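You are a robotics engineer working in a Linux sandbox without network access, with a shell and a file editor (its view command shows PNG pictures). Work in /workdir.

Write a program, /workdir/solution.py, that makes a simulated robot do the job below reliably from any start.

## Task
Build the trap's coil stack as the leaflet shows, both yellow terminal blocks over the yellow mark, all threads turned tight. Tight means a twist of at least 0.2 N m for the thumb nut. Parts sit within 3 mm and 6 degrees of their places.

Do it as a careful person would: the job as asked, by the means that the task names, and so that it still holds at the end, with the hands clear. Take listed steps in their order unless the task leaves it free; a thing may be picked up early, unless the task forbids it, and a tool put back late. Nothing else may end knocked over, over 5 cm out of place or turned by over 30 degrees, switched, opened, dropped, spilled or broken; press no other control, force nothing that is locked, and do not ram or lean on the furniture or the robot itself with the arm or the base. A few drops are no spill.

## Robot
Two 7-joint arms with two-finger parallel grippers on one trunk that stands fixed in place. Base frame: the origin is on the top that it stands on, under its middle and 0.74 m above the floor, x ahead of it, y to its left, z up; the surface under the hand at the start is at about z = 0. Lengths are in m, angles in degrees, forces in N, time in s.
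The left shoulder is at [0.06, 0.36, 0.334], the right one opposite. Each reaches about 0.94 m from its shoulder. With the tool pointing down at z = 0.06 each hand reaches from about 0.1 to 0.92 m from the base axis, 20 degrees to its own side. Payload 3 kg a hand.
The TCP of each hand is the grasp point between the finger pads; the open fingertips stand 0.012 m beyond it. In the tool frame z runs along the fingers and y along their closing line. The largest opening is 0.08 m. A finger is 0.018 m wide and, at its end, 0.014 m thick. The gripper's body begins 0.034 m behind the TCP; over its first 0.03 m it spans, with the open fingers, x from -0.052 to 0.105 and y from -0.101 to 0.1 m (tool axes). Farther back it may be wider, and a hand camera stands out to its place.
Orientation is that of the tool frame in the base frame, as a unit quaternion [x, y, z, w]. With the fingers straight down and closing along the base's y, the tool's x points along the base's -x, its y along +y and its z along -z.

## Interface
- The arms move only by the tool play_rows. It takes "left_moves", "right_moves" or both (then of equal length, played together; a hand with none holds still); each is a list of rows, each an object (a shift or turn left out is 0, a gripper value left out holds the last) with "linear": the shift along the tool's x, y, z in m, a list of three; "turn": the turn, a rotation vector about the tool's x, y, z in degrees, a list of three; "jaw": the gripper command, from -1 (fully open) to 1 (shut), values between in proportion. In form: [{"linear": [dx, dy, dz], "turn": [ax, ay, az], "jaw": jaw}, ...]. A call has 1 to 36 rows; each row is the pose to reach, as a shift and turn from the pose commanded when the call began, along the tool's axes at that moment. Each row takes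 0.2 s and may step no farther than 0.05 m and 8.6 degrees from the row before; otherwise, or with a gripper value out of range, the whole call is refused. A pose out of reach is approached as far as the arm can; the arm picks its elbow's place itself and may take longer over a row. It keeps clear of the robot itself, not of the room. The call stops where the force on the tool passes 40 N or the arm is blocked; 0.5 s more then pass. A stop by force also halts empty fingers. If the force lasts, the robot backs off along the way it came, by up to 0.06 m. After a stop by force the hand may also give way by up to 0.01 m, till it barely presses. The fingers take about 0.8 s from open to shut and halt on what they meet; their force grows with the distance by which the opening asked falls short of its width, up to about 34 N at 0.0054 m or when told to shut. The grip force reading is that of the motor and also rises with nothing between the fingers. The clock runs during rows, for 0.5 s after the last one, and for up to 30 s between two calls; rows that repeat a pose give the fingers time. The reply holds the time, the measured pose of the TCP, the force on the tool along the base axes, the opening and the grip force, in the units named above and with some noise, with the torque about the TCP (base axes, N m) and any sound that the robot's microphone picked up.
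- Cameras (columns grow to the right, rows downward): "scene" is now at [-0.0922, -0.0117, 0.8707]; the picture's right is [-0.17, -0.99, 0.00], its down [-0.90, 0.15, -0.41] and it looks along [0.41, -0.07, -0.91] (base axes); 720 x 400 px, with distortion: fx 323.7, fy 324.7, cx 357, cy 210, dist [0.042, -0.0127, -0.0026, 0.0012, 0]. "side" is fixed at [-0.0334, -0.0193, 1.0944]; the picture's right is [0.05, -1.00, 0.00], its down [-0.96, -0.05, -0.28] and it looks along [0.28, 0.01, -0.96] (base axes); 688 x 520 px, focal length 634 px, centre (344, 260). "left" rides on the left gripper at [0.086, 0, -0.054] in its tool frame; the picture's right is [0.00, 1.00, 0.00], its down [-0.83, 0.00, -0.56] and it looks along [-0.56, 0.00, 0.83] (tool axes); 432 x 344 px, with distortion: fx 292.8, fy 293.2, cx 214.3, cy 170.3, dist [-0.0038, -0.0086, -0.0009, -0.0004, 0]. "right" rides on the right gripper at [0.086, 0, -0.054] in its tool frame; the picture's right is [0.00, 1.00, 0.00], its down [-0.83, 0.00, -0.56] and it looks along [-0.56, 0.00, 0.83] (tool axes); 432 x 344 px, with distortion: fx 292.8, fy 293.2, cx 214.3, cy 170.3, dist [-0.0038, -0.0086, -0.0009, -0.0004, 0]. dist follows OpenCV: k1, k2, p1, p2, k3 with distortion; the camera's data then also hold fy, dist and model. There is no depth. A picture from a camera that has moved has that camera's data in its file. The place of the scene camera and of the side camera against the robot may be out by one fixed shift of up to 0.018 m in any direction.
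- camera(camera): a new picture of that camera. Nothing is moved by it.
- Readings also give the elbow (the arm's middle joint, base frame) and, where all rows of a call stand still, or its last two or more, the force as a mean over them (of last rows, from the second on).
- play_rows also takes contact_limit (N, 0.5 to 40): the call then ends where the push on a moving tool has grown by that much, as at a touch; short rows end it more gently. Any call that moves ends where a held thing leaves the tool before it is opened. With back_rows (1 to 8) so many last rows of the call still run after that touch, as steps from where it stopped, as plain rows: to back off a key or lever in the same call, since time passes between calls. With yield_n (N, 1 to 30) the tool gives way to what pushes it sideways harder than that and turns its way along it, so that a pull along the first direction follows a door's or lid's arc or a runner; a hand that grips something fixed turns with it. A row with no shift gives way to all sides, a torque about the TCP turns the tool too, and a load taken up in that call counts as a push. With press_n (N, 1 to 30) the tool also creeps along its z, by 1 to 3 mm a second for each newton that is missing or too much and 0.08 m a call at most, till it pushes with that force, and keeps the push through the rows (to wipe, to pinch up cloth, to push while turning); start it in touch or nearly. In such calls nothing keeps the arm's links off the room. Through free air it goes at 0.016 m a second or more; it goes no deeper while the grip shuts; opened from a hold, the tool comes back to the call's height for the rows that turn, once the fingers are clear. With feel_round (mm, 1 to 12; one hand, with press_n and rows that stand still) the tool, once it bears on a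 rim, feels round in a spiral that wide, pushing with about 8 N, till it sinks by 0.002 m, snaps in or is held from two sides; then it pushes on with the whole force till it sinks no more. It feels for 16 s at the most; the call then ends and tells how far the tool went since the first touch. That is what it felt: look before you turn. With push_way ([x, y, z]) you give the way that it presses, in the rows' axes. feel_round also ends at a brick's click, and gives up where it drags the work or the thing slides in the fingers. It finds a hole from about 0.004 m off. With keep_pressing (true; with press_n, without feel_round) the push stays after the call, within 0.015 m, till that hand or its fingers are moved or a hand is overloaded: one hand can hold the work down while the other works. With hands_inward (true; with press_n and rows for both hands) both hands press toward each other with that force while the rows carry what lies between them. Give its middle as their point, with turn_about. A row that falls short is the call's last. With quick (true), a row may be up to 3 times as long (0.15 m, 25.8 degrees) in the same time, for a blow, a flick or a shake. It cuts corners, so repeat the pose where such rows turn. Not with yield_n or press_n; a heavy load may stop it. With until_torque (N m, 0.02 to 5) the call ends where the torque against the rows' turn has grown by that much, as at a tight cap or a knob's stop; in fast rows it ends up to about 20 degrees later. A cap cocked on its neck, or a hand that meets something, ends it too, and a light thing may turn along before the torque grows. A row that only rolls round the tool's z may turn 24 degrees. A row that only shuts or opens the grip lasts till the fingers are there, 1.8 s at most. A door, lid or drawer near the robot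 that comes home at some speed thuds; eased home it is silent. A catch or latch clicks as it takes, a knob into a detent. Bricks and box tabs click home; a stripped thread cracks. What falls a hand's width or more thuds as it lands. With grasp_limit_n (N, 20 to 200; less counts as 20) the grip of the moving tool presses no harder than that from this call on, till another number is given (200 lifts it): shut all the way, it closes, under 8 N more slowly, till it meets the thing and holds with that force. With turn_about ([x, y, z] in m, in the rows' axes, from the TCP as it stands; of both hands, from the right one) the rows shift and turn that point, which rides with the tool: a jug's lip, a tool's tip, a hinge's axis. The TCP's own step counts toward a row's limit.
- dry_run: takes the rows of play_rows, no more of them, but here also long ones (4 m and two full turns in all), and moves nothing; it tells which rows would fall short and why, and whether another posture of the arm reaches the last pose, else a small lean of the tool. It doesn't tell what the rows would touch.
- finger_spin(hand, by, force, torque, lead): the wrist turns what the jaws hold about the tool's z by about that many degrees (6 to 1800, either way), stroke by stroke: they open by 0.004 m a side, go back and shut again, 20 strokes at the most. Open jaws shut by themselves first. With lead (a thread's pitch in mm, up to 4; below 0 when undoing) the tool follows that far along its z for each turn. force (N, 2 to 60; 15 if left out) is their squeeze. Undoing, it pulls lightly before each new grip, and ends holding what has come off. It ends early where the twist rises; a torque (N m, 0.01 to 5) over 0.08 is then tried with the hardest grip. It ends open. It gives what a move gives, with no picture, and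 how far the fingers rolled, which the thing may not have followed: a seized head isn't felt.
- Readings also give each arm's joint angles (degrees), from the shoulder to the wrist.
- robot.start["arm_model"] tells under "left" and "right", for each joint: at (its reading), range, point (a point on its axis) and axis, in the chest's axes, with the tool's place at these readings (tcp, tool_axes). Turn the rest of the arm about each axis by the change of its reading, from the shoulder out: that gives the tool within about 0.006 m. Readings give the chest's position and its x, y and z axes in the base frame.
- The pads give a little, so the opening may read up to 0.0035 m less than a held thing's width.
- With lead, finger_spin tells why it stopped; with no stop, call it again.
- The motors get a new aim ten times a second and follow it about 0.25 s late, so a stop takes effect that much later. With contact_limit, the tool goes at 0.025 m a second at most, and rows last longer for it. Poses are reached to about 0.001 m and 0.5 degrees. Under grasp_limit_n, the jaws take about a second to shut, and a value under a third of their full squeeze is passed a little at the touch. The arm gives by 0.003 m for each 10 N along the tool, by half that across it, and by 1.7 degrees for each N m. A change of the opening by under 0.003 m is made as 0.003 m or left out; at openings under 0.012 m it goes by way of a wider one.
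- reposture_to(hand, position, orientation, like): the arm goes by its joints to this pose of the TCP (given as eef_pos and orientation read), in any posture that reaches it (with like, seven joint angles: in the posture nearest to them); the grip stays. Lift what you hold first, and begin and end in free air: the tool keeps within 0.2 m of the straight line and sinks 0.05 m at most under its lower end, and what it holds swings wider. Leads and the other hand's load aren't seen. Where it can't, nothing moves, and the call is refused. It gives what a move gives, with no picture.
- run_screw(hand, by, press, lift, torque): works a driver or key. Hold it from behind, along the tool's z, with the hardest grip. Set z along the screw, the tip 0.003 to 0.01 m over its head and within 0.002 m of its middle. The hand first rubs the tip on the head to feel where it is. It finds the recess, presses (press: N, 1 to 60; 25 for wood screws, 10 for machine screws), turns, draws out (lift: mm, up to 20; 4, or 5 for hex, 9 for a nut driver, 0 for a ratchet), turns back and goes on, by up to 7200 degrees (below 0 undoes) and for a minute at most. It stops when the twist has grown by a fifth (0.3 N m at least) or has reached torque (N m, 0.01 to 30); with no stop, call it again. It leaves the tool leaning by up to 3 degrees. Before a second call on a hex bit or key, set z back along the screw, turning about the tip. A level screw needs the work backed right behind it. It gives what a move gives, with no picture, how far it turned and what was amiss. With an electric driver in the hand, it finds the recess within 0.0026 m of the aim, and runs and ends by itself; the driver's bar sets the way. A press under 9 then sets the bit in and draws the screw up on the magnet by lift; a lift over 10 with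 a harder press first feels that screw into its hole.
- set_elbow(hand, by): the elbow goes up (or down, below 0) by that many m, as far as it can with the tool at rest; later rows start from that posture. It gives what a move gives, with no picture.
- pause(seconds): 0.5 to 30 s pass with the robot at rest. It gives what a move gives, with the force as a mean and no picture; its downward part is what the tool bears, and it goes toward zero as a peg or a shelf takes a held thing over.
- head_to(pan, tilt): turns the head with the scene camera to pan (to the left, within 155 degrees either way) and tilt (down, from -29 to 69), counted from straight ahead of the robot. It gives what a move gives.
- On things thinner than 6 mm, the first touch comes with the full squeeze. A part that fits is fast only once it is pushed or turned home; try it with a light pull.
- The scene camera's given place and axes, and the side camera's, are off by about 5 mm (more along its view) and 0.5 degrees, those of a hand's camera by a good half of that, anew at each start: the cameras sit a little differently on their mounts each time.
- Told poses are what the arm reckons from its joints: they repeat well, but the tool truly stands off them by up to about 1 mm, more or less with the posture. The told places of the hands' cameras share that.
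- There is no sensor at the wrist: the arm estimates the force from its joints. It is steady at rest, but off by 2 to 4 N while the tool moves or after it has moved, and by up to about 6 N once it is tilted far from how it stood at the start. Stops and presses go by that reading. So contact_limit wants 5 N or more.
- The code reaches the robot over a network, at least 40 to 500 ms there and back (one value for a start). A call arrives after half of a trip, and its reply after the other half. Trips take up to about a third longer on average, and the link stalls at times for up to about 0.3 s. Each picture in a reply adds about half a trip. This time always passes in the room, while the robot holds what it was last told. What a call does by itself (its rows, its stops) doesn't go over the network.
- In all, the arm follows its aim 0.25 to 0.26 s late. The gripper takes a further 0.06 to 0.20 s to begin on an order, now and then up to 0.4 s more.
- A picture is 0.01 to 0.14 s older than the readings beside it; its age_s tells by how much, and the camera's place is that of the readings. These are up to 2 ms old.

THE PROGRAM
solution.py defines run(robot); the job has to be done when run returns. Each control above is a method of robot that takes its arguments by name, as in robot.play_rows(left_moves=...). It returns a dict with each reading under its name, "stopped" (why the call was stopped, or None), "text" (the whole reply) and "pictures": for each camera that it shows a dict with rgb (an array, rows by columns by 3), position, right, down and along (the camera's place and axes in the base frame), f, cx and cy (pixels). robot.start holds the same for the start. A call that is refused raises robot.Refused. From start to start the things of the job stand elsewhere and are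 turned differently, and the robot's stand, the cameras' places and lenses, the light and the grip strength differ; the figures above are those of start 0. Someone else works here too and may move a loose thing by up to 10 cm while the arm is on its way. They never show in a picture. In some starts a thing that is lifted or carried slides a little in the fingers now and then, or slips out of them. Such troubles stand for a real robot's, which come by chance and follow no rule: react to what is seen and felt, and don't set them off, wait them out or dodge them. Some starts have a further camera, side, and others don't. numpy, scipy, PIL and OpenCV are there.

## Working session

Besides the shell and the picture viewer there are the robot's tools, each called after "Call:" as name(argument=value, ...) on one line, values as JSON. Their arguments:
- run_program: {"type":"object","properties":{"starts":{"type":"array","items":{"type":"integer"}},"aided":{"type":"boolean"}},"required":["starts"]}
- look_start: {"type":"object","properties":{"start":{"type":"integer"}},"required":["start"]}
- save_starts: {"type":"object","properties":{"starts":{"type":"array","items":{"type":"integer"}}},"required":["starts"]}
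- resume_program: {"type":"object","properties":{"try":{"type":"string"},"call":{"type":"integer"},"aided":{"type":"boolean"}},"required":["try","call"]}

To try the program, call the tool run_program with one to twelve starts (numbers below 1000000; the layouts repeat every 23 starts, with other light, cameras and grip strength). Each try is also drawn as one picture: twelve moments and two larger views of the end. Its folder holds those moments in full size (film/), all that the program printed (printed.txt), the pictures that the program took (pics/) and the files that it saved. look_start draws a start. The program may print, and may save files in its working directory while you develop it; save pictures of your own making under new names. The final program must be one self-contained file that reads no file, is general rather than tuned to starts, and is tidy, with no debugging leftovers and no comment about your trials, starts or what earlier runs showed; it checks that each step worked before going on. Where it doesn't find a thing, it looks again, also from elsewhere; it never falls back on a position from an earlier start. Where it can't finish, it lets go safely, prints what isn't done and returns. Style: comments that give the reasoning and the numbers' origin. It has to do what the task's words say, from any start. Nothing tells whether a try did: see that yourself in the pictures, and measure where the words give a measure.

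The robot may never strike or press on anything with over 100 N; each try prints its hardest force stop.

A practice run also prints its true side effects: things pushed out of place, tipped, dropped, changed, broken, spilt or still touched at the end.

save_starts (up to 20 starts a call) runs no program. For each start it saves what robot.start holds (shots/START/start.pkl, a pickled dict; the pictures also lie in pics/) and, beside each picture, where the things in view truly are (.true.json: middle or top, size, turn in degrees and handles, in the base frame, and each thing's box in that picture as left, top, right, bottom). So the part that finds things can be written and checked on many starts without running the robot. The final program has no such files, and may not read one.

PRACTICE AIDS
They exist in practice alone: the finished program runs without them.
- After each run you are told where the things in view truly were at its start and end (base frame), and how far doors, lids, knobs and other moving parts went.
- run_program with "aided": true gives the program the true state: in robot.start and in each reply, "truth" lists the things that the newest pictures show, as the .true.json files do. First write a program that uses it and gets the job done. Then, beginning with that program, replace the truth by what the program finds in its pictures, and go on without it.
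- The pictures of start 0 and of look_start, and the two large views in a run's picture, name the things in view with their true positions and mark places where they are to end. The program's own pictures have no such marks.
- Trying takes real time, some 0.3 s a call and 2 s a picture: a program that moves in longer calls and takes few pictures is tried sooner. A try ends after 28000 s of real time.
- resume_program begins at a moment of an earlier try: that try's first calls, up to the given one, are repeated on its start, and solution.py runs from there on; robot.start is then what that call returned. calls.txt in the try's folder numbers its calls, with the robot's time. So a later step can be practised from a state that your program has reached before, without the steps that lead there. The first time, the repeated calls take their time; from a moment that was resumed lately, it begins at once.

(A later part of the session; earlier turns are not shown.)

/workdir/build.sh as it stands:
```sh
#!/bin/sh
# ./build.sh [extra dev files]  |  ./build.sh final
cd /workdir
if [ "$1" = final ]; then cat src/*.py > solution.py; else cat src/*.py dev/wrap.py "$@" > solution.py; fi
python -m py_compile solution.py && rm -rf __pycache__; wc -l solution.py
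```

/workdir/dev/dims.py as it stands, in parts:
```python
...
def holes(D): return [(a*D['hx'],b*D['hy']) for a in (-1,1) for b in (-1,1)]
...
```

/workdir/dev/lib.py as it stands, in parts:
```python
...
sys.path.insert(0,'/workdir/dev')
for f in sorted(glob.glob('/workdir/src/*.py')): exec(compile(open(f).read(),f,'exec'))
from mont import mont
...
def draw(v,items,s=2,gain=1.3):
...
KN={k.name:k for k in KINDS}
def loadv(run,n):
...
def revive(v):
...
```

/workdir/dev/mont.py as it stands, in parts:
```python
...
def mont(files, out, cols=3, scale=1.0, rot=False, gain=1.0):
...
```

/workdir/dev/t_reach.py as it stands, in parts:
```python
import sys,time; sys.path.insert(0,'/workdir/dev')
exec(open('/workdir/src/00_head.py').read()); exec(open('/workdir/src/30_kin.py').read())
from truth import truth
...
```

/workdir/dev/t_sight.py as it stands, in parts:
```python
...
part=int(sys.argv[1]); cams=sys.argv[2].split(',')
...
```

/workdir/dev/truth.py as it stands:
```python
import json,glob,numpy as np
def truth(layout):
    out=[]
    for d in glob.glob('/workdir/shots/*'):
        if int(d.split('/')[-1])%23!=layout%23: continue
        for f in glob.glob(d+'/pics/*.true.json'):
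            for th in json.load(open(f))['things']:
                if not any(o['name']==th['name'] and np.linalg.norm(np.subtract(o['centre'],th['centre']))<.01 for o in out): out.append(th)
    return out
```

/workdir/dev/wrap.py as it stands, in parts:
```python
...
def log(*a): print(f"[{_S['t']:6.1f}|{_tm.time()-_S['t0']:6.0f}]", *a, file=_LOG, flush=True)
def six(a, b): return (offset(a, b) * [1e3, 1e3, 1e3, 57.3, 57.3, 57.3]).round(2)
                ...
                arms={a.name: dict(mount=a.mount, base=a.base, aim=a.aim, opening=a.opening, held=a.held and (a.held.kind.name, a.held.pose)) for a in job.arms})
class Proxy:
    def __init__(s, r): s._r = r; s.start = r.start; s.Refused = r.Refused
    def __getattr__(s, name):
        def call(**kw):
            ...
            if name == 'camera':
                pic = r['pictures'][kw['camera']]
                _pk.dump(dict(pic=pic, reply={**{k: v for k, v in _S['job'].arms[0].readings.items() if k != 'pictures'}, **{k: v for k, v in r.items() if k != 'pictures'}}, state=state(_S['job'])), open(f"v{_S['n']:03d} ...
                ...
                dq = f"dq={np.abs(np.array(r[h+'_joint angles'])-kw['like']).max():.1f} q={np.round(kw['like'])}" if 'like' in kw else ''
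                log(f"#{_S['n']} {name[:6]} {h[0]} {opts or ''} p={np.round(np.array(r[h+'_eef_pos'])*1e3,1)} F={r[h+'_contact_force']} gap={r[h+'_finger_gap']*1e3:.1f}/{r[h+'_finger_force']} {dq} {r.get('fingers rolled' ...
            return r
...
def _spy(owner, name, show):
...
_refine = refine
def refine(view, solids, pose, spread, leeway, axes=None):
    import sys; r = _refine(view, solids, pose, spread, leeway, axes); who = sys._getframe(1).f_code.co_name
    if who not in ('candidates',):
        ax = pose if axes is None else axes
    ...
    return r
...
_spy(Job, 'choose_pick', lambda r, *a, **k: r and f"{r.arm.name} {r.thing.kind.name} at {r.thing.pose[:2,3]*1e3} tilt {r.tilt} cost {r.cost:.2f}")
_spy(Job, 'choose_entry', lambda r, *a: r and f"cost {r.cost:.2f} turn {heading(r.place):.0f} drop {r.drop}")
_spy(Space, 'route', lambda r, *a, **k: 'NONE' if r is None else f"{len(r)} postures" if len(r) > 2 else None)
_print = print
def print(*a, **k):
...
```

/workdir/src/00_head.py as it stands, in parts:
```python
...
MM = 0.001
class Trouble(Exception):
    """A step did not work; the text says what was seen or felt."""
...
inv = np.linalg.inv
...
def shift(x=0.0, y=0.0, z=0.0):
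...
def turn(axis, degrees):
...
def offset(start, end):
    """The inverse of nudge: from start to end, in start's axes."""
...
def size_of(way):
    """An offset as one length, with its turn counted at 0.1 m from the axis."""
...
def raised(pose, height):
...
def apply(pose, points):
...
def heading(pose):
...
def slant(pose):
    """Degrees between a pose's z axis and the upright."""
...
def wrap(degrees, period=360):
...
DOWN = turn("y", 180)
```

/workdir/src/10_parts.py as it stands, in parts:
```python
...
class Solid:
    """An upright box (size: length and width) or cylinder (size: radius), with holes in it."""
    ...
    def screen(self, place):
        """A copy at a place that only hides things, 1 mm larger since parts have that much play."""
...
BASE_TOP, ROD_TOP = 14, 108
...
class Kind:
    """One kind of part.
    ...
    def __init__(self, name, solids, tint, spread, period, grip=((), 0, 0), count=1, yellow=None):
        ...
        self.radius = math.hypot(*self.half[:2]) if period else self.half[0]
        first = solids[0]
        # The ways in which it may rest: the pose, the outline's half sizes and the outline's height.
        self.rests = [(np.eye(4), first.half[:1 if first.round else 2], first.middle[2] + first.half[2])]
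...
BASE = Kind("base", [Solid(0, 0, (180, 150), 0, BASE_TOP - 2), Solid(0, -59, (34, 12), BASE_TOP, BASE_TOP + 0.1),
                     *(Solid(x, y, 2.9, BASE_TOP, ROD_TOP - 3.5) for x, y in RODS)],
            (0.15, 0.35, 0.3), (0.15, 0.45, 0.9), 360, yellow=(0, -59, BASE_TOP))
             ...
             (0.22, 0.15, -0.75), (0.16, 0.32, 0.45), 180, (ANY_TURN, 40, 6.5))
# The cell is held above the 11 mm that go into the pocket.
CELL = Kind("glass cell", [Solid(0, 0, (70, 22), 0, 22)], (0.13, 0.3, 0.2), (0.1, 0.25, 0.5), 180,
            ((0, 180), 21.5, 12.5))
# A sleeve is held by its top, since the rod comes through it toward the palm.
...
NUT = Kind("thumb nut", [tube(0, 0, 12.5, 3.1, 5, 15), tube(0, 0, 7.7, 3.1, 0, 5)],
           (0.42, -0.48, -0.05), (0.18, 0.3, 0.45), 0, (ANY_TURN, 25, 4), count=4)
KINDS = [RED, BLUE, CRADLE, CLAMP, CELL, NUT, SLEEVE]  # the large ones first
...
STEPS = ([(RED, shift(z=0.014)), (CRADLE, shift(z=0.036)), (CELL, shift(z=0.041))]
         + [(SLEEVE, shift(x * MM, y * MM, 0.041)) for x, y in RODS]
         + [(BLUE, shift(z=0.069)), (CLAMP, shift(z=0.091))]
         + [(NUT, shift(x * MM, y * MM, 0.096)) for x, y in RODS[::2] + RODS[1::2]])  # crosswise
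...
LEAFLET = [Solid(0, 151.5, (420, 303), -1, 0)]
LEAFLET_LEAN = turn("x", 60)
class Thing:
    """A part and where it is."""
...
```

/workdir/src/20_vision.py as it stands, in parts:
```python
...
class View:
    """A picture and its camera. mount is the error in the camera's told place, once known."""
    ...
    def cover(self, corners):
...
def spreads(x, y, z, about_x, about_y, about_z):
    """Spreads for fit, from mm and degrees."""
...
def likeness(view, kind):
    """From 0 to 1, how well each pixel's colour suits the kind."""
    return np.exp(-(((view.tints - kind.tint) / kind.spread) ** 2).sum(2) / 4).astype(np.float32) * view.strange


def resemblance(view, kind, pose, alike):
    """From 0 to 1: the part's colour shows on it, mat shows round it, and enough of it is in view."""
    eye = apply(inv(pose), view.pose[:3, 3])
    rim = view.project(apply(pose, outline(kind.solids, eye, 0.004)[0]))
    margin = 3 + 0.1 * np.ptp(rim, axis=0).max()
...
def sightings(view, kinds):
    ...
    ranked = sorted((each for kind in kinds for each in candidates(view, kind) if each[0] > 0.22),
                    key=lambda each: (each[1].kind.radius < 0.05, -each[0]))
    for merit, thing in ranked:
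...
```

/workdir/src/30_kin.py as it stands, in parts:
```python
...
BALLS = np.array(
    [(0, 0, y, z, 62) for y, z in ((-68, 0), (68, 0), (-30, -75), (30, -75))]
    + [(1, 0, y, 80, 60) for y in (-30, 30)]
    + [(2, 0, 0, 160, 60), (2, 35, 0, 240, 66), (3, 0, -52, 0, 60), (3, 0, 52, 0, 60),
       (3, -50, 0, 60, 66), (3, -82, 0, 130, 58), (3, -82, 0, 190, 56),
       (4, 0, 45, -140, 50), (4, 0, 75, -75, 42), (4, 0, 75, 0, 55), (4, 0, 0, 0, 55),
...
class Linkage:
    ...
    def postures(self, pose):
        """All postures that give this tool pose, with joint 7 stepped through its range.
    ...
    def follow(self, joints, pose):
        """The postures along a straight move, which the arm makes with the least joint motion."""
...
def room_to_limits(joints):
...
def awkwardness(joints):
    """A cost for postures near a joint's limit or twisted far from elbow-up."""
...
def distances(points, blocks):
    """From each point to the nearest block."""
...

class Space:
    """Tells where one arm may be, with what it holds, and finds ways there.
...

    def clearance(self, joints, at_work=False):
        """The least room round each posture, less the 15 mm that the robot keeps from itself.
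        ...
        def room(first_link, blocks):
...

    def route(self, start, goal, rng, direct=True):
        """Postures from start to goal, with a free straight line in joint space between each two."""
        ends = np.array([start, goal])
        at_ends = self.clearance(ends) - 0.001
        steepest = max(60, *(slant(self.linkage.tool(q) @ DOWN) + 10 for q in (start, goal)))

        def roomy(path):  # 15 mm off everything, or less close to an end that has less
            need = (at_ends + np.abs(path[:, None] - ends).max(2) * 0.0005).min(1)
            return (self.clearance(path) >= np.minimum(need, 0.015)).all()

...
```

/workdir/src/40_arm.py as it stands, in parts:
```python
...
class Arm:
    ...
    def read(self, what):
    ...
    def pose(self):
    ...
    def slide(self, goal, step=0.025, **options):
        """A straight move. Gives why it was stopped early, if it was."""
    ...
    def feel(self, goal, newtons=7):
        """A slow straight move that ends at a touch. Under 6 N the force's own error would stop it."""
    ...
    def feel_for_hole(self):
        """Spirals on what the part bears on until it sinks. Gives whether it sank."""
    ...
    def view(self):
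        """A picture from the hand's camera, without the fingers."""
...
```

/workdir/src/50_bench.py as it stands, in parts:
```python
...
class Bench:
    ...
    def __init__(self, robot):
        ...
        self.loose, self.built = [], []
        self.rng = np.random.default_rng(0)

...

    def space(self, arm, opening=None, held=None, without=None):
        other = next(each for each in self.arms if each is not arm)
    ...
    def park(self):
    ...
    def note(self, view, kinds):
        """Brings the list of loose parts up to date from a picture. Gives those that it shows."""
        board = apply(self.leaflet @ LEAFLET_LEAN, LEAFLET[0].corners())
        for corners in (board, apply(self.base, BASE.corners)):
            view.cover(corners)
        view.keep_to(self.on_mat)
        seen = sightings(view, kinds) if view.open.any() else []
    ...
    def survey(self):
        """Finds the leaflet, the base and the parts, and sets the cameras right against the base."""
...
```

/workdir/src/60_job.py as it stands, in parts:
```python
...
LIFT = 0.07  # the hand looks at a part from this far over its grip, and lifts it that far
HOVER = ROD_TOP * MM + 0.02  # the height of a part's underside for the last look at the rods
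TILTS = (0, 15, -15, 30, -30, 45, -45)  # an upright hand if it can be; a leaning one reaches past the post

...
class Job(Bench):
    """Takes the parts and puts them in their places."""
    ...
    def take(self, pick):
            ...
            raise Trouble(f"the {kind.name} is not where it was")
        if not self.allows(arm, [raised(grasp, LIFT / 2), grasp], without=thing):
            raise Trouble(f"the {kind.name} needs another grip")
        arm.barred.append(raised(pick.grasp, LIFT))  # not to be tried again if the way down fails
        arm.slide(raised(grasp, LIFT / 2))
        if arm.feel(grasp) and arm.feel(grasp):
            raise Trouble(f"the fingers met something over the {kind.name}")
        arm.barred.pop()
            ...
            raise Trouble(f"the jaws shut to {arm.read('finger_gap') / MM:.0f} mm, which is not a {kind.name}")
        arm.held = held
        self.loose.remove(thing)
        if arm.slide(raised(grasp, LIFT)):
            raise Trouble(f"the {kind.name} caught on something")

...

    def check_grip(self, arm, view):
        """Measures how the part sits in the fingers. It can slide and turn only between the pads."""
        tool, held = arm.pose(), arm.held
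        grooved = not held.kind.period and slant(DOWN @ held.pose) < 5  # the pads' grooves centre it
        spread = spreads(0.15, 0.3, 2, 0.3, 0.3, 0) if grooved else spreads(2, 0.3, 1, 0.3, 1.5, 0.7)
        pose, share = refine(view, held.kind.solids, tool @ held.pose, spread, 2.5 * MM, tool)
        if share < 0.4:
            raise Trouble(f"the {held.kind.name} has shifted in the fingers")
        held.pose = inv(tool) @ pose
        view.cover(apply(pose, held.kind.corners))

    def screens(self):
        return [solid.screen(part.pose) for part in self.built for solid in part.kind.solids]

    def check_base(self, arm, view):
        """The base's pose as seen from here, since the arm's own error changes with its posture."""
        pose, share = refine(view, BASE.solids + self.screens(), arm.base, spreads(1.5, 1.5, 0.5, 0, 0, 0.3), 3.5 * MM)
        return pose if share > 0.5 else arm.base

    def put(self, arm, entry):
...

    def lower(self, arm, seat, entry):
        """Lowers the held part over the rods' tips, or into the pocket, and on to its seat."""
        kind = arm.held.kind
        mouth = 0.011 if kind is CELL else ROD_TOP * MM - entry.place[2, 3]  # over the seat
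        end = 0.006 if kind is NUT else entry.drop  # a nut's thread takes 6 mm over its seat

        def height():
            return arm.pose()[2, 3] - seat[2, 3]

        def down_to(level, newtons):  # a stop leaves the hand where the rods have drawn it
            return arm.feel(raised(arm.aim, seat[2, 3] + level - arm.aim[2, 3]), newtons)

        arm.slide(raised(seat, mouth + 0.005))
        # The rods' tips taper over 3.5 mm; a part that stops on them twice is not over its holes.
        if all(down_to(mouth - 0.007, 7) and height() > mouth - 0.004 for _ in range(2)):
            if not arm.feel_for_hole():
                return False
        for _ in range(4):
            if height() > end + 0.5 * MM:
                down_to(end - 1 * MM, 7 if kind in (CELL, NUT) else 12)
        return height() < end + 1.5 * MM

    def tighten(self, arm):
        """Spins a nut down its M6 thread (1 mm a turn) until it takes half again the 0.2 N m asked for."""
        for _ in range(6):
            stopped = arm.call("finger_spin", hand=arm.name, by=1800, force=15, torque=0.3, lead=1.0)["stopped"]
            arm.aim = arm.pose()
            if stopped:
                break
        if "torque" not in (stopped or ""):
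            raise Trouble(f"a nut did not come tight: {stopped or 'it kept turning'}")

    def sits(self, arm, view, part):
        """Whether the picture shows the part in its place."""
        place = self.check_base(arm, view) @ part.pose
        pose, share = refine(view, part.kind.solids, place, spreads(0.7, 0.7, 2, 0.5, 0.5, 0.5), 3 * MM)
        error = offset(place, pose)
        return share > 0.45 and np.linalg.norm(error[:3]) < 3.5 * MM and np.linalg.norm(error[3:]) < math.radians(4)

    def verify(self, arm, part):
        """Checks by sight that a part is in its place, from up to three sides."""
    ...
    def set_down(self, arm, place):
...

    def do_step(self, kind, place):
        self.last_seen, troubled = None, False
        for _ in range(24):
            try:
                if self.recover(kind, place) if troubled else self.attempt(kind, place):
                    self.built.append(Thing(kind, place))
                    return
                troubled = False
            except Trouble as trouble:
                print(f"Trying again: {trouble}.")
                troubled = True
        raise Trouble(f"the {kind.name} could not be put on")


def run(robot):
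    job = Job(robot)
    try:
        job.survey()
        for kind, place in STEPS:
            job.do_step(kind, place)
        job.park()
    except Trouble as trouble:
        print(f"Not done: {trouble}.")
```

```bash
cd /workdir && python - <<'E'
import re
def sub(f,a,b,n=1):
    s=open(f).read(); assert s.count(a)>=1,(f,a); open(f,'w').write(s.replace(a,b) if n==0 else s.replace(a,b,n))
k='src/30_kin.py'
s=open(k).read()
i=s.index('    def clearance(self'); j=s.index('    def route(self')
s=s[:i]+'''    def room(self, joints, at_work=False):
        """For each posture, the least room to the things round it, and that to the robot itself.

        In case something has been overlooked, the links stay 60 mm over the table and the hand
        30 mm. At work the fingers may come down to it, and their load is meant to touch."""
        balls = self.hand if at_work else self.laden
        link, radius = balls[:, 0], balls[:, 4]
        middles = self.linkage.balls(joints, balls)

        def to(blocks, first_link):
            return (distances(middles[:, link >= first_link], blocks) - radius[link >= first_link]).min(1)

        height = middles[..., 2] - radius - np.where(link < 6, 0.06, 0 if at_work else 0.03)
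        outer, inner = link >= 4, link <= 2
        pairs = np.linalg.norm(middles[:, outer, None] - middles[:, None, inner], axis=3)
        pairs -= radius[outer, None] + radius[inner]
        return (np.minimum(to(self.blocks, 1), height[:, :len(BALLS) if at_work else None].min(1)),
                np.min([pairs.min((1, 2)), to(self.own, 3), to(self.other, 2)], 0))

    def allows(self, path):
        """Whether a straight move through these postures stays in range and touches nothing."""
        return (room_to_limits(path).min() > 1.5 and np.abs(np.diff(path, axis=0)).max() < 12
                and np.min(self.room(path, True)) > 0.5 * MM)

    def reach(self, start, end, near):
        """The cheapest posture at start from which a straight move gets to end: (cost, joints)."""
        options = self.linkage.postures(end)
        options = options[room_to_limits(options) > 3]
        if not len(options) or any(size_of(offset(start, pose)) < 0.02 for pose in self.barred):
            return None
        things, itself = self.room(options, True)
        cost = (awkwardness(options) + np.abs(options - near).max(1) / 300
                + 3 * np.exp(-things / 0.012) + 3 * np.exp((SHY - itself) / 0.012))
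        cost[(things < 3 * MM) | (itself < SHY / 2)] = np.inf
        for _ in range(6):
            if cost.min() == np.inf:
                break
            best = options[cost.argmin()]
            path = self.linkage.follow(best, start)
            if self.allows(path) and room_to_limits(path).min() > 3 and np.min(self.room(path[-1:])) > 0.008:
                return cost.min() + awkwardness(path[-1]) / 2, path[-1]
            cost[np.abs(options - best).max(1) < 15] = np.inf
        return None

'''+s[j:]
s=s.replace('''        ends = np.array([start, goal])
        at_ends = self.clearance(ends) - 0.001
''','''        def clearance(path):
            things, itself = self.room(path)
            return np.minimum(things, itself - SHY)

        ends = np.array([start, goal])
        at_ends = clearance(ends) - 0.001
''').replace('(self.clearance(path) >= np.minimum','(clearance(path) >= np.minimum')
s=s.replace('''class Space:''','''SHY = 15 * MM  # the robot seldom agrees to go nearer to itself than this


class Space:''')
open(k,'w').write(s)
sub('src/60_job.py','TILTS = (0, 15, -15, 30, -30, 45, -45)  # an upright hand if it can be; a leaning one reaches past the post',
 '# The hand stands upright if it can; leaning, it gets at parts beside the robot\'s own columns.\n# Below 0 it leans toward its camera, which soon meets the table.\nTILTS = (0, 15, -15, -23, 30, -30, 45, -45, 55)')
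p='src/10_parts.py'
sub(p,'(0.42, -0.48, -0.05), (0.18, 0.3, 0.45), 0,','(0.45, -0.55, 0.25), (0.18, 0.3, 0.75), 0,')
sub(p,'''# The cell is held above the 11 mm that go into the pocket.
CELL = Kind("glass cell", [Solid(0, 0, (70, 22), 0, 22)], (0.13, 0.3, 0.2), (0.1, 0.25, 0.5), 180,
            ((0, 180), 21.5, 12.5))''','''# The cell is 70 mm long with its chamfered caps. It is held above the 11 mm that go into the pocket.
CELL = Kind("glass cell", [Solid(0, 0, (58, 22), 0, 22), *(Solid(x, 0, (5.6, 21.2), 0.4, 21.6) for x in (-31.8, 31.8))],
            (0.13, 0.3, 0.3), (0.1, 0.25, 0.55), 180, ((0, 180), 21.5, 12.5))''')
v='src/20_vision.py'
sub(v,'''    """From 0 to 1, how well each pixel's colour suits the kind."""
    return np.exp(-(((view.tints - kind.tint) / kind.spread) ** 2).sum(2) / 4).astype(np.float32) * view.strange
''','''    """From 0 to 1, how well each pixel's colour suits the kind.

    Small parts are of metal or glass and mirror what is round them. So from close by, where
    their shape tells enough, any colour but the mat's counts for something."""
    suits = np.exp(-(((view.tints - kind.tint) / kind.spread) ** 2).sum(2) / 4)
    least = 0.45 if kind.small and view.pose[2, 3] < 0.22 else 0
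    return ((least + (1 - least) * suits) * view.strange).astype(np.float32)
''')
sub(v,'(each[1].kind.radius < 0.05, -each[0])','(each[1].kind.small, -each[0])')
sub(p,'''        first = solids[0]
''','''        self.small = self.radius < 0.05
        first = solids[0]
''')
b='src/50_bench.py'
sub(b,'''        board = apply(self.leaflet @ LEAFLET_LEAN, LEAFLET[0].corners())
        for corners in (board, apply(self.base, BASE.corners)):
            view.cover(corners)
''','''        view.cover(apply(self.leaflet @ LEAFLET_LEAN, LEAFLET[0].corners()))
        for solid in BASE.solids + self.screens():
            view.cover(apply(self.base, solid.corners()))
''')
sub(b,'''    def space(self, arm''','''    def screens(self):
        return [solid.screen(part.pose) for part in self.built for solid in part.kind.solids]

    def space(self, arm''')
sub('src/60_job.py','''    def screens(self):
        return [solid.screen(part.pose) for part in self.built for solid in part.kind.solids]

''','')
E
cat dev/t_sight.py; (OMP_NUM_THREADS=1 python dev/fake.py 1 3 6 7 11 12 > /tmp/f1.txt 2>&1 &) ; OMP_NUM_THREADS=1 python dev/fake.py 13 16 17 19 9 10; cat /tmp/f1.txt
```

```text
exec(open('/workdir/dev/lib.py').read())
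B=pickle.load(open('/workdir/dev/bases.pkl','rb'))
part=int(sys.argv[1]); cams=sys.argv[2].split(',')
import collections; stat=collections.Counter(); merits=collections.defaultdict(list)
def views():
  for s in sorted(int(d.split('/')[-1]) for d in glob.glob('/workdir/shots/*')):
    st=pickle.load(open(f'/workdir/shots/{s}/start.pkl','rb'))
    for h in cams:
        v=View(st['pictures'][h])
        if h!='scene':
          tool=frame(Rotation.from_quat(st[h+'_orientation']).as_matrix(),st[h+'_eef_pos'])
          for sd in (1,-1): v.cover(apply(tool,np.array([(x,sd*(.04+y),z) for x in(-.0105,.0105) for y,z in((0,.012),(.014,.012),(0,-.034),(.028,-.034))])))
        yield s,f'{s}{h}',v
tt=[]
for k,(s,name,v) in enumerate(views()):
    if k%2!=part: continue
    T=truth(s); lf=[t for t in T if t['name']=='leaflet'][0]; F=level(*lf['centre'][:2],0,lf['yaw'])@shift(y=-.0965)
    v.cover(apply(F@LEAFLET_LEAN,LEAFLET[0].corners())); base=B[s%23]
    if 'scene' in name: base=sightings(v,[BASE])[0].pose
    v.cover(apply(base,np.vstack([x.corners() for x in BASE.solids])))
    v.keep_to(lambda P:(np.abs(apply(inv(F),P)[:,:2]-[0,-.22])<[.72,.41]).all(1))
    if v.open.mean()<.05: continue
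    exp=[t for t in T if t['name'] in [k.name for k in KINDS] and v.shows(np.array([t['centre']])).all()]
    t0=time.time(); found=sightings(v,KINDS); tt.append(time.time()-t0); out=[]
    for x in found:
        m=[t for t in T if t['name']==x.kind.name and np.hypot(*(x.middle()[:2,3]-t['centre'][:2]))<.025 and not x.lying()]
        if m:
            if m[0] in exp: exp.remove(m[0])
            stat[x.kind.name,'ok']+=1; merits[x.kind.name].append(x.merit)
            if x.kind.period and abs(wrap(heading(x.pose)-m[0]['yaw'],x.kind.period))>5: out.append(('YAW',x.kind.name))
        else:
            near=min((np.hypot(*(x.middle()[:2,3]-t['centre'][:2]))-max(t['size'])/2,t['name']) for t in T if t['name']!='leaflet')
            out.append(('F',x.kind.name,'lying' if x.lying() else '',round(float(x.merit),2),near[1] if near[0]<.02 else str(x.pose[:2,3].round(2)))); stat[x.kind.name,'false']+=1
    for t in exp: out.append(('MISS',t['name'])); stat[t['name'],'miss']+=1
    if out: print(name,out)
print(np.mean(tt),max(tt),sorted(stat.items())); print({k:np.percentile(v,[0,20,50]).round(2) for k,v in merits.items()})
13 14s 48 views 24 views 24 red:r/3.5/2.3 cra:r/1.4/1.9 cel:r/1.7/2.6 sle:r/1.4/2.0/d6 sle:l/1.9/1.9/d6 sle:l/2.3/2.0/d6 sle:l45/5.5/1.7/d6 blu:r/1.7/1.1 pla:l/2.3/1.9 nut:l/1.6/2.3 nut:l/1.5/2.4 nut:l/2.0/2.4 nut:l/3.7/2.3
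16 16s 46 views 24 views 24 red:l/2.7/2.4 cra:l/1.4/1.8 cel:r-15/4.1/3.2 sle:r/1.6/2.5/d6 sle:r/1.5/2.2/d6 sle:r/1.9/2.5/d6 sle:r-15/3.2/2.7/d6 blu:l45/8.1RELAY pla:r/2.3/2.7 nut:r/1.7/3.0 nut:l/2.3/2.3 nut:l/1.8/2.4 nut:r/5.1/5.2
17 14s 42 views 24 views 24 red:l/2.4/2.2 cra:r/2.0/1.9 cel:l/2.9/2.7 sle:l/1.2/2.0/d6 sle:l/1.2/2.1/d6 sle:r-15/4.0/1.7/d6 sle:l55/6.5/1.7/d6 blu:l/1.1/1.6 pla:l/1.4/2.1 nut:l/1.5/2.2 nut:l/1.9/2.9 nut:l/2.2/2.4 nut:r/2.7/2.3
19 24s 38 views 24 views 24 red:r/3.5/2.3 cra:r/2.7/1.9 cel:r/1.6/2.6 sle:r/1.4/2.1/d6 sle:r/1.4/1.9/d6 sle:r/1.5/2.1/d6 sle:l45/5.3/1.7/d6 blu:l/1.0/1.2 pla:l/2.2/1.9 nut:l/1.6/2.4 nut:l/2.2/3.0 nut:l15/3.3RELAY nut:l-23/4.4RELAY
9 14s 39 views 24 views 24 red:r/3.2/2.4 cra:l/2.5/2.6 cel:l15/3.5/2.4 sle:l/1.3/2.0/d6 sle:l/1.6/2.5/d6 sle:l/2.9/4.5/d6 sle:l30/4.5/1.7/d6 blu:l/1.4/2.1 pla:l/1.6/2.7 nut:l/1.5/2.3 nut:r/2.3/2.5 nut:r/1.8/2.4 nut:l/2.5/3.0
10 13s 47 views 24 views 24 red:r/2.9/2.7 cra:l/2.9/2.5 cel:l/2.6/3.1 sle:l/1.3/2.1/d6 sle:l/1.5/2.5/d6 sle:r/2.2/2.1/d6 sle:l/4.5/3.0/d6 blu:r/1.9/1.0 pla:l-15/3.8/2.2 nut:l/1.5/2.4 nut:r/2.1/2.3 nut:r/1.6/2.3 nut:r/1.8/2.3
1 16s 44 views 24 views 24 red:r/2.4/2.3 cra:r/1.9/1.9 cel:l/2.3/2.6 sle:l/1.4/1.9/d6 sle:r/2.5/2.0/d6 sle:r/2.1/2.1/d6 sle:l/3.4/2.3/d6 blu:l/1.4/2.0 pla:l/1.3/1.9 nut:l/1.6/2.3 nut:l/3.0/2.9 nut:r/3.5/2.4 nut:l-23/6.1RELAY
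3 15s 36 views 24 views 24 red:r/2.9/3.1 cra:r/2.9/2.6 cel:r45/5.8RELAY sle:r/1.8/3.0/d6 sle:r/1.4/2.1/d6 sle:r/1.5/2.5/d6 sle:l/2.4/2.0/d6 blu:l/1.0/1.2 pla:l/1.9/1.8 nut:l/1.8/2.2 nut:r/2.5/2.8 nut:r/3.8/2.7 nut:r/6.0/5.5
6 21s 42 views 24 views 24 red:r/2.4/2.2 cra:r/1.6/1.9 cel:l/3.5/2.4 sle:r/2.3/1.9/d6 sle:r-15/3.6/1.8/d6 sle:r30/5.3/1.7/d6 sle:r30/4.1/1.8/d6 blu:r/0.9/1.2 pla:l/2.5/1.9 nut:l/1.5/2.3 nut:l/1.7/3.0 nut:l/1.9/2.3 nut:l-15/2.5RELAY
7 12s 40 views 24 views 24 red:l/2.3/2.2 cra:l/1.4/1.9 cel:r/2.9/3.1 sle:r/1.5/2.5/d6 sle:r/1.4/2.1/d6 sle:r/1.7/2.8/d6 sle:r-15/2.8/2.7/d6 blu:r/1.3/1.9 pla:l/2.2/1.9 nut:l/2.1/2.3 nut:r/3.0/3.0 nut:r/3.5/2.7 ?
11 16s 43 views 24 views 24 red:r-15/3.6RELAY cra:r/1.7/1.9 cel:r/2.4/2.6 sle:r/1.7/2.0/d6 sle:r/1.5/2.0/d6 sle:r/1.9/2.0/d6 sle:r/2.3/2.5/d6 blu:l/1.8/1.2 pla:l/2.0/1.9 nut:l/1.5/2.3 nut:l/2.0/2.3 nut:r/4.2/2.6 nut:l-23/8.1RELAY
12 14s 53 views 24 views 24 red:l/2.4/2.6 cra:l/1.5/2.3 cel:l/1.6/2.9 sle:l/1.2/2.1/d6 sle:l/1.2/2.1/d6 sle:l/1.7/3.2/d6 sle:r/2.1/2.0/d6 blu:l/2.0/1.7 pla:l/3.0/2.6 nut:l/2.0/2.5 nut:r/2.8/2.2 nut:r/2.2/2.3 nut:r/3.6/2.4
```

```bash
cd /workdir && python - <<'E'
def sub(f,a,b,n=1):
    s=open(f).read(); assert s.count(a)>=1,(f,a); open(f,'w').write(s.replace(a,b) if n==0 else s.replace(a,b,n))
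def between(f,a,b,new):
    s=open(f).read(); i=s.index(a); j=s.index(b,i) if b else len(s); open(f,'w').write(s[:i]+new+s[j:])
j='src/60_job.py'
between(j,'    def check_grip(','    def check_base(','''    def check_grip(self, arm, view):
        """Measures how the part sits in the fingers. It can slide and turn only between the pads.

        It may have slid farther than a fit reaches, so the fit starts from several places."""
        tool, held = arm.pose(), arm.held
        grooved = not held.kind.period and slant(DOWN @ held.pose) < 5  # the pads' grooves centre it
        spread = spreads(0.15, 0.3, 2, 0.3, 0.3, 0) if grooved else spreads(2, 0.3, 1, 0.3, 1.5, 0.7)
        fits = []
        for x, z, pitch in itertools.product((0, -4, 4, -9, 9), (0, -4, 4), (0, -7, 7)):
            start = shift(x * MM, 0, z * MM) @ turn("y", pitch) @ held.pose
            pose, share = refine(view, held.kind.solids, tool @ start, spread, 2.5 * MM, tool)
            fits.append((share - 0.012 * (abs(x) + abs(z) + abs(pitch)) ** 0.5 - 0.08 * any((x, z, pitch)), pose))
        merit, pose = max(fits, key=lambda each: each[0])
        if merit < 0.45:
            raise Trouble(f"the {held.kind.name} cannot be made out in the fingers")
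        held.pose = inv(tool) @ pose
        view.cover(apply(pose, held.kind.corners))

''')
between(j,'    def lower(','    def tighten(','''    def lower(self, arm, seat, entry):
        """Lowers the held part over the rods' tips, or into the pocket, and on to its seat."""
        kind = arm.held.kind
        end = 0.006 if kind is NUT else entry.drop  # a nut's thread takes 6 mm over its seat

        def height():
            return arm.pose()[2, 3] - seat[2, 3]

        def down_to(level, newtons):  # a stop leaves the hand where the rods have drawn it
            return arm.feel(raised(arm.aim, seat[2, 3] + level - arm.aim[2, 3]), newtons)

        if kind is CELL:
            self.tuck(arm, seat)
        else:
            tips = ROD_TOP * MM - entry.place[2, 3]
            arm.slide(raised(seat, tips + 0.005))
            # The rods' tips taper over 3.5 mm; a part that stops on them twice is not over its holes.
            if all(down_to(tips - 0.007, 7) and height() > tips - 0.004 for _ in range(2)):
                if not arm.feel_for_hole():
                    return False
        for _ in range(5):  # rubbing can stop it on the way
            before = height()
            if not down_to(end - 1 * MM, 7 if kind in (CELL, NUT) else 12) or height() > before - 0.3 * MM:
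                break
        return height() < end + 2.5 * MM

    def tuck(self, arm, seat):
        """Starts the cell into its pocket, which is only 2 mm longer than it.

        One end goes in first, well short of its wall, and is drawn up to that wall. The other
        end is then sure to clear its own wall."""
        cell, held = seat @ arm.held.pose, arm.held.pose
        far = -np.sign(held[0, 0])  # the end away from the camera, so that the camera rises
        corner = shift(far * 0.035)

        def tool(along, height, lean):
            return cell @ shift(far * along, 0, height) @ corner @ turn("y", far * lean) @ inv(held @ corner)

        arm.slide(tool(-3 * MM, 0.015, 6))
        if arm.feel(tool(-3 * MM, 0.006, 6)) and arm.aim[2, 3] > tool(-3 * MM, 0.008, 6)[2, 3]:
            return
        arm.slide(tool(4 * MM, 0.006, 6), 0.001, contact_limit=6)
        along = far * (inv(cell @ corner) @ arm.pose() @ held @ corner)[0, 3]
        arm.feel(tool(along - 0.5 * MM, 0.005, 0))

''')
sub(j,'''        if not self.allows(arm, [raised(grasp, LIFT / 2), grasp], without=thing):
            raise Trouble(f"the {kind.name} needs another grip")
        arm.barred.append(raised(pick.grasp, LIFT))  # not to be tried again if the way down fails
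''','''        arm.barred.append(raised(pick.grasp, LIFT))  # not to be tried again if the way down fails
        if not self.allows(arm, [raised(grasp, LIFT / 2), grasp], without=thing):
            raise Trouble(f"the {kind.name} needs another grip")
''')
between(j,'    def do_step(',None,'''    def do_step(self, kind, place):
        self.last_seen, troubled = None, False
        for arm in self.arms:
            arm.barred.clear()
        for _ in range(24):
            try:
                if self.recover(kind, place) if troubled else self.attempt(kind, place):
                    self.built.append(Thing(kind, place))
                    return
                troubled = False
            except Trouble as trouble:
                print(f"Trying again: {trouble}.")
                troubled = True
        raise Trouble(f"the {kind.name} could not be put on")

    def stand_down(self):
        """Leaves nothing in the hands, and takes them out of the way."""
        for _ in range(3):
            try:
                if self.active and self.base is not None:
                    self.rise(self.active)
                    if self.active.held:
                        self.set_down(self.active, None)
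                return self.park()
            except Trouble as trouble:
                print(f"While standing down: {trouble}.")


def run(robot):
    job = Job(robot)
    try:
        job.survey()
        for kind, place in STEPS:
            job.do_step(kind, place)
    except Trouble as trouble:
        print(f"Giving up: {trouble}.")
    job.stand_down()
    missing = [kind.name for kind, _ in STEPS[len(job.built):]]
    print(f"Not put on: {', '.join(missing)}." if missing else "The stack is built and its four nuts are tight.")
''')
sub('src/50_bench.py','''        self.rng =''','''        self.last_seen = None  # where to begin looking for a part that has gone missing
        self.rng =''')
w='dev/wrap.py'
sub(w,"if who not in ('candidates',):","if who not in ('candidates','check_grip'):")
sub(w,"_print = print","""_cg = Job.check_grip
def _cg2(self, arm, view):
    old = arm.held.pose.copy(); _cg(self, arm, view); t = arm.pose()
    sh = _refine(View(_S['pic'], arm.mount), arm.held.kind.solids, t @ arm.held.pose, spreads(0,0,0,0,0,0), 0.001, t)[1]
    log("  grip", arm.held.kind.name, six(np.eye(4), arm.held.pose @ inv(old)), f"share~{sh:.2f}")
Job.check_grip = _cg2
_print = print""")
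sub(w,"pic = r['pictures'][kw['camera']]","pic = _S['pic'] = r['pictures'][kw['camera']]")
sub(w,"_spy(Job, 'choose_entry', lambda r, *a: r and f\"cost {r.cost:.2f} turn {heading(r.place):.0f} drop {r.drop}\")","import sys as _sys\n_spy(Job, 'choose_entry', lambda r, *a: None if _sys._getframe(2).f_code.co_name == 'choose_pick' else r and f\"cost {r.cost:.2f} turn {heading(r.place):.0f} drop {r.drop}\" or 'NONE')")
sub(w,"(r['stopped'] or '')[:110]","_short(r['stopped'] or '')")
sub(w,"class Proxy:","""def _short(s): return s.replace('the force on the tool changed by as much as was asked', 'TOUCH').split('; the commanded')[0].replace('stopped in ', '').replace(' (left hand)', '').replace(' (right hand)', '')[:140]
class Proxy:""")
E
cat > dev/t_grip.py <<'E'
exec(open('/workdir/dev/lib.py').read())
for f in sorted(sum((glob.glob(f'/workdir/runs/{a}*/v*.pkl') for a in sys.argv[1:]),[])):
    run=f.split('/')[-2]; n=int(f[-7:-4]); v=loadv(run,n)
    if not getattr(v,'arm',None) or not v.arm['held']: continue
    j=revive(v); a=j.active; old=a.held.pose.copy(); t0=time.time(); o=v.open.copy()
    try: j.check_grip(a,v)
    except Trouble as e: print(run,n,e); continue
    v.open=o; sh=refine(v,a.held.kind.solids,v.tool@a.held.pose,spreads(0,0,0,0,0,0),.001)[1]
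    print(run,n,a.held.kind.name,(offset(np.eye(4),a.held.pose@inv(old))*[1e3,1e3,1e3,57,57,57]).round(1),round(sh,2),round(time.time()-t0,1))
E
python dev/t_grip.py 012; (OMP_NUM_THREADS=1 python dev/t_sight.py 0 scene > /tmp/s0.txt &); OMP_NUM_THREADS=1 python dev/t_sight.py 1 scene; sleep 8; cat /tmp/s0.txt
```

```text
012_start0 25 red coil [ 0.3  0.4 -0.4 -0.  -0.1  0.2] 0.69 4.4
012_start2 25 red coil [-0.7  0.1  2.5  0.1 -0.7  0.9] 0.75 4.4
012_start2 43 cell cradle [ 0.9  0.7 -1.8 -0.5  0.2  0.2] 0.71 1.5
012_start2 62 glass cell [ 0.1  0.7 -0.8 -0.1  0.9  0.4] 0.72 0.6
012_start2 71 glass cell [ 2.9 -0.  -1.4 -0.   2.6 -0.3] 0.52 0.6
012_start2 79 glass cell [ 2.3 -0.1 -6.1  0.1  1.4 -0.4] 0.62 0.6
012_start4 27 red coil [-0.6 -0.2 -0.2  0.2  0.1  0.3] 0.71 4.0
012_start4 44 cell cradle [ 0.4  0.1  0.2 -0.2  0.1  0.8] 0.69 1.4
012_start4 64 glass cell [-2.   0.1  4.  -0.1  5.1  0.7] 0.79 0.6
012_start4 80 spacer sleeve [ 0.   0.3 -1.  -0.2  0.2 -0. ] 0.78 0.4
012_start4 96 spacer sleeve [-0.  -0.2 -0.7  0.1 -0.  -0. ] 0.8 0.4
012_start4 113 spacer sleeve [-0.   0.  -0.1 -0.   0.1 -0. ] 0.7 0.3
012_start4 129 spacer sleeve [ 0.2  0.2 -0.8 -0.1 -0.5  0.1] 0.84 0.4
012_start4 146 blue coil [ 0.8 -0.2 -0.2 -0.   0.1 -0.3] 0.72 4.2
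012_start4 165 clamp plate [-0.7  0.1 -0.1 -0.   0.3  0.1] 0.75 1.4
012_start8 28 red coil [-0.2 -0.4 -0.1 -0.  -0.2 -0.3] 0.73 4.3
012_start8 44 cell cradle [-0.1 -0.2 -0.4  0.   0.3 -0.1] 0.7 1.5
012_start8 66 glass cell [ 0.3  0.2 -1.4  0.1  2.  -0.1] 0.78 0.6
012_start8 75 glass cell [ 0.4  0.2 -2.  -0.   0.2  0.3] 0.63 0.6
3scene [('MISS', 'thumb nut'), ('MISS', 'thumb nut')]
5scene [('MISS', 'spacer sleeve'), ('MISS', 'thumb nut')]
7scene [('F', 'spacer sleeve', 'lying', 0.36, 'spacer sleeve'), ('MISS', 'spacer sleeve'), ('MISS', 'thumb nut')]
9scene [('MISS', 'spacer sleeve')]
11scene [('MISS', 'thumb nut')]
13scene [('MISS', 'spacer sleeve')]
15scene [('MISS', 'red coil')]
17scene [('MISS', 'spacer sleeve')]
19scene [('MISS', 'spacer sleeve')]
21scene [('F', 'thumb nut', '', 0.25, 'ruler')]
35scene [('F', 'spacer sleeve', 'lying', 0.39, 'spacer sleeve'), ('F', 'spacer sleeve', '', 0.36, 'spacer sleeve'), ('F', 'glass cell', '', 0.33, 'glass cell'), ('F', 'spacer sleeve', '', 0.32, 'spacer sleeve'), ('F', 'spacer sleeve', '', 0.3, 'spacer sleeve'), ('MISS', 'glass cell'), ('MISS', 'spacer sleeve'), ('MISS', 'spacer sleeve'), ('MISS', 'spacer sleeve'), ('MISS', 'spacer sleeve')]
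58scene [('F', 'glass cell', '', 0.35, 'glass cell'), ('MISS', 'glass cell')]
1001scene [('F', 'spacer sleeve', 'lying', 0.37, 'spacer sleeve'), ('F', 'glass cell', '', 0.25, '[-0.05  0.29]'), ('MISS', 'spacer sleeve'), ('MISS', 'thumb nut')]
4.474118280410766 5.731176853179932 [(('blue coil', 'ok'), 15), (('cell cradle', 'ok'), 15), (('clamp plate', 'ok'), 15), (('glass cell', 'false'), 3), (('glass cell', 'miss'), 2), (('glass cell', 'ok'), 13), (('red coil', 'miss'), 1), (('red coil', 'ok'), 14), (('spacer sleeve', 'false'), 6), (('spacer sleeve', 'miss'), 11), (('spacer sleeve', 'ok'), 47), (('thumb nut', 'false'), 1), (('thumb nut', 'miss'), 6), (('thumb nut', 'ok'), 53)]
{'cell cradle': array([0.28, 0.75, 0.79]), 'blue coil': array([0.35, 0.6 , 0.62]), 'clamp plate': array([0.23, 0.37, 0.52]), 'red coil': array([0.48, 0.55, 0.58]), 'glass cell': array([0.39, 0.5 , 0.55]), 'spacer sleeve': array([0.25, 0.42, 0.51]), 'thumb nut': array([0.22, 0.28, 0.32])}
```

```bash
cd /workdir && cat /tmp/s0.txt | tail -n 12; python - <<'E'
exec(open('/workdir/dev/lib.py').read())
ims=[]
for run,n in [('012_start2',62),('012_start4',64),('012_start8',66),('012_start2',25),('012_start4',44),('012_start4',165)]:
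    v=loadv(run,n); k,p=v.arm['held']; K=KN[k]
    pose,share=refine(v,K.solids,v.tool@p,spreads(2,.3,.3,.3,.3,.7),2.5*MM,v.tool)
    print(k,(offset(v.tool,pose@inv(p))*[1e3,1e3,1e3,57,57,57]).round(1),share)
    ims.append(draw(v,[(K.solids,pose)],s=2)[130:,100:-100])
mont(ims,'/workdir/pics/m.png',3,0.9)
E
```

```text
2scene [('MISS', 'spacer sleeve')]
4scene [('F', 'spacer sleeve', 'lying', 0.24, 'spacer sleeve'), ('MISS', 'spacer sleeve'), ('MISS', 'thumb nut')]
6scene [('F', 'glass cell', '', 0.23, 'spacer sleeve'), ('MISS', 'spacer sleeve'), ('MISS', 'spacer sleeve')]
8scene [('F', 'spacer sleeve', 'lying', 0.39, 'spacer sleeve'), ('MISS', 'clamp plate'), ('MISS', 'spacer sleeve'), ('MISS', 'thumb nut')]
10scene [('F', 'spacer sleeve', '', 0.39, 'spacer sleeve'), ('F', 'spacer sleeve', '', 0.35, 'spacer sleeve'), ('MISS', 'spacer sleeve'), ('MISS', 'spacer sleeve'), ('MISS', 'spacer sleeve')]
16scene [('MISS', 'blue coil'), ('MISS', 'thumb nut'), ('MISS', 'thumb nut'), ('MISS', 'thumb nut')]
20scene [('MISS', 'thumb nut')]
22scene [('MISS', 'red coil')]
1000scene [('MISS', 'thumb nut'), ('MISS', 'thumb nut'), ('MISS', 'thumb nut'), ('MISS', 'thumb nut')]
1002scene [('MISS', 'spacer sleeve')]
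4.788294956088066 5.863516330718994 [(('blue coil', 'miss'), 1), (('blue coil', 'ok'), 15), (('cell cradle', 'ok'), 16), (('clamp plate', 'miss'), 1), (('clamp plate', 'ok'), 15), (('glass cell', 'false'), 1), (('glass cell', 'ok'), 16), (('red coil', 'miss'), 1), (('red coil', 'ok'), 15), (('spacer sleeve', 'false'), 4), (('spacer sleeve', 'miss'), 9), (('spacer sleeve', 'ok'), 53), (('thumb nut', 'miss'), 10), (('thumb nut', 'ok'), 52)]
{'cell cradle': array([0.72, 0.79, 0.8 ]), 'blue coil': array([0.52, 0.57, 0.6 ]), 'clamp plate': array([0.22, 0.45, 0.58]), 'red coil': array([0.42, 0.51, 0.54]), 'glass cell': array([0.35, 0.47, 0.62]), 'spacer sleeve': array([0.28, 0.39, 0.49]), 'thumb nut': array([0.22, 0.27, 0.32])}
glass cell [-0.2  0.7 -0.6 -0.1  0.6  0.4] 0.6962025316455697
glass cell [-0.3  0.3  0.2 -0.1  0.4  0.5] 0.6666666666666666
glass cell [-1.   0.4 -0.5  0.   0.5  0.4] 0.6507936507936508
red coil [-0.5  0.   2.2  0.1 -0.2  1. ] 0.7003841229193342
cell cradle [ 0.4  0.1  0.2 -0.3  0.1  0.8] 0.7259615384615384
clamp plate [-0.7  0.1 -0.1 -0.   0.3  0.1] 0.7536656891495601
```

View /workdir/pics/m.png

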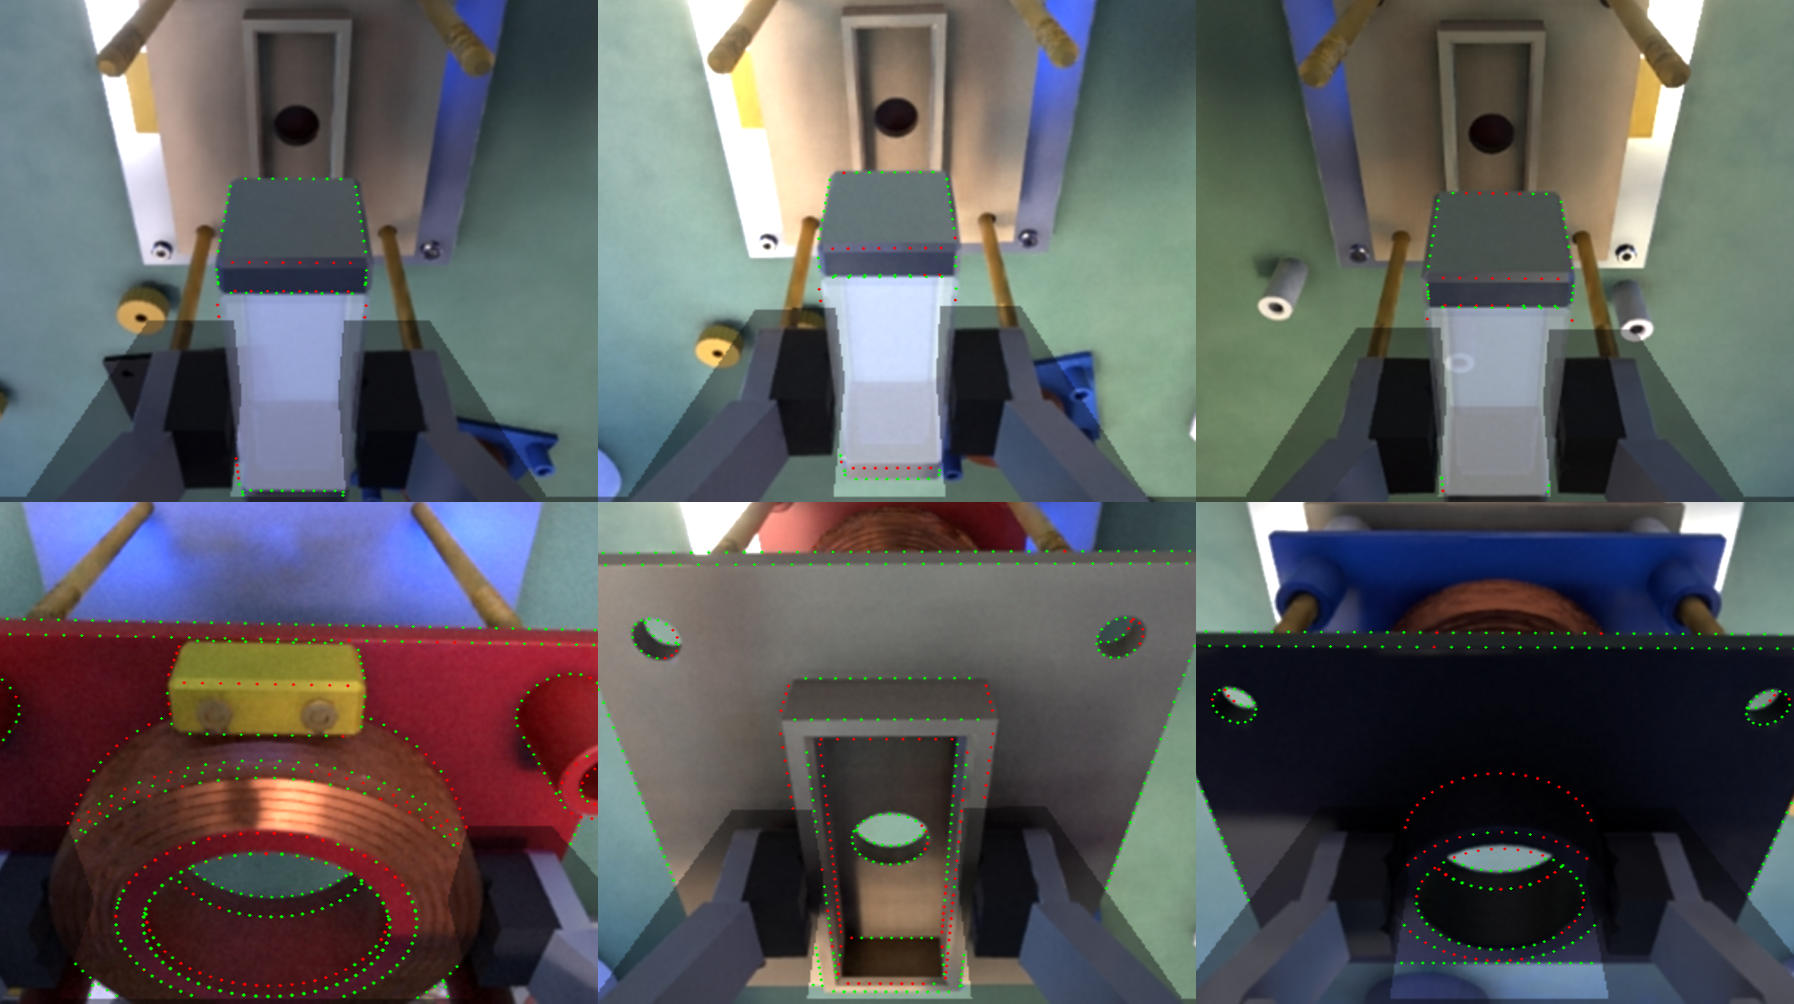

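```bash
cd /workdir && cat > dev/ed.py <<'E'
def sub(f,a,b,n=1):
    s=open(f).read(); assert s.count(a)>=1,(f,a); open(f,'w').write(s.replace(a,b) if n==0 else s.replace(a,b,n))
def between(f,a,b,new):
    s=open(f).read(); i=s.index(a); j=s.index(b,i) if b else len(s); open(f,'w').write(s[:i]+new+s[j:])
H,P,V,K,A,B,J=['/workdir/src/'+n+'.py' for n in('00_head','10_parts','20_vision','30_kin','40_arm','50_bench','60_job')]; W='/workdir/dev/wrap.py'
E
python - <<'E'
exec(open('/workdir/dev/ed.py').read())
sub(P,'Solid(x, 0, (5.6, 21.2), 0.4, 21.6) for x in (-31.8, 31.8)','Solid(x, 0, (5.2, 20.4), 0, 22) for x in (-31.6, 31.6)')
sub(P,'(0.45, -0.55, 0.25), (0.18, 0.3, 0.75)','(0.42, -0.5, 0.1), (0.18, 0.3, 0.7)')
between(J,'        fits = []','        held.pose = inv(tool)','''        pose, share = refine(view, held.kind.solids, tool @ held.pose, spread, 2.5 * MM, tool)
        if share < 0.6:
            starts = [shift(x * MM, 0, z * MM) @ turn("y", pitch) @ held.pose
                      for x, z, pitch in itertools.product((0, -4, 4, -9, 9), (0, -4, 4), (0, -7, 7))]
            other = max((refine(view, held.kind.solids, tool @ start, spread, 2.5 * MM, tool) for start in starts),
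                        key=lambda each: each[1])
            if other[1] > share + 0.1:
                pose, share = other
        if share < 0.45:
            raise Trouble(f"the {held.kind.name} cannot be made out in the fingers")
''')
sub(J,'''        arm.held = held
        self.loose.remove(thing)
''','''        arm.held = held
        self.loose.remove(thing)
        arm.view()
''')
E
./build.sh
```

```text
1565 solution.py
```

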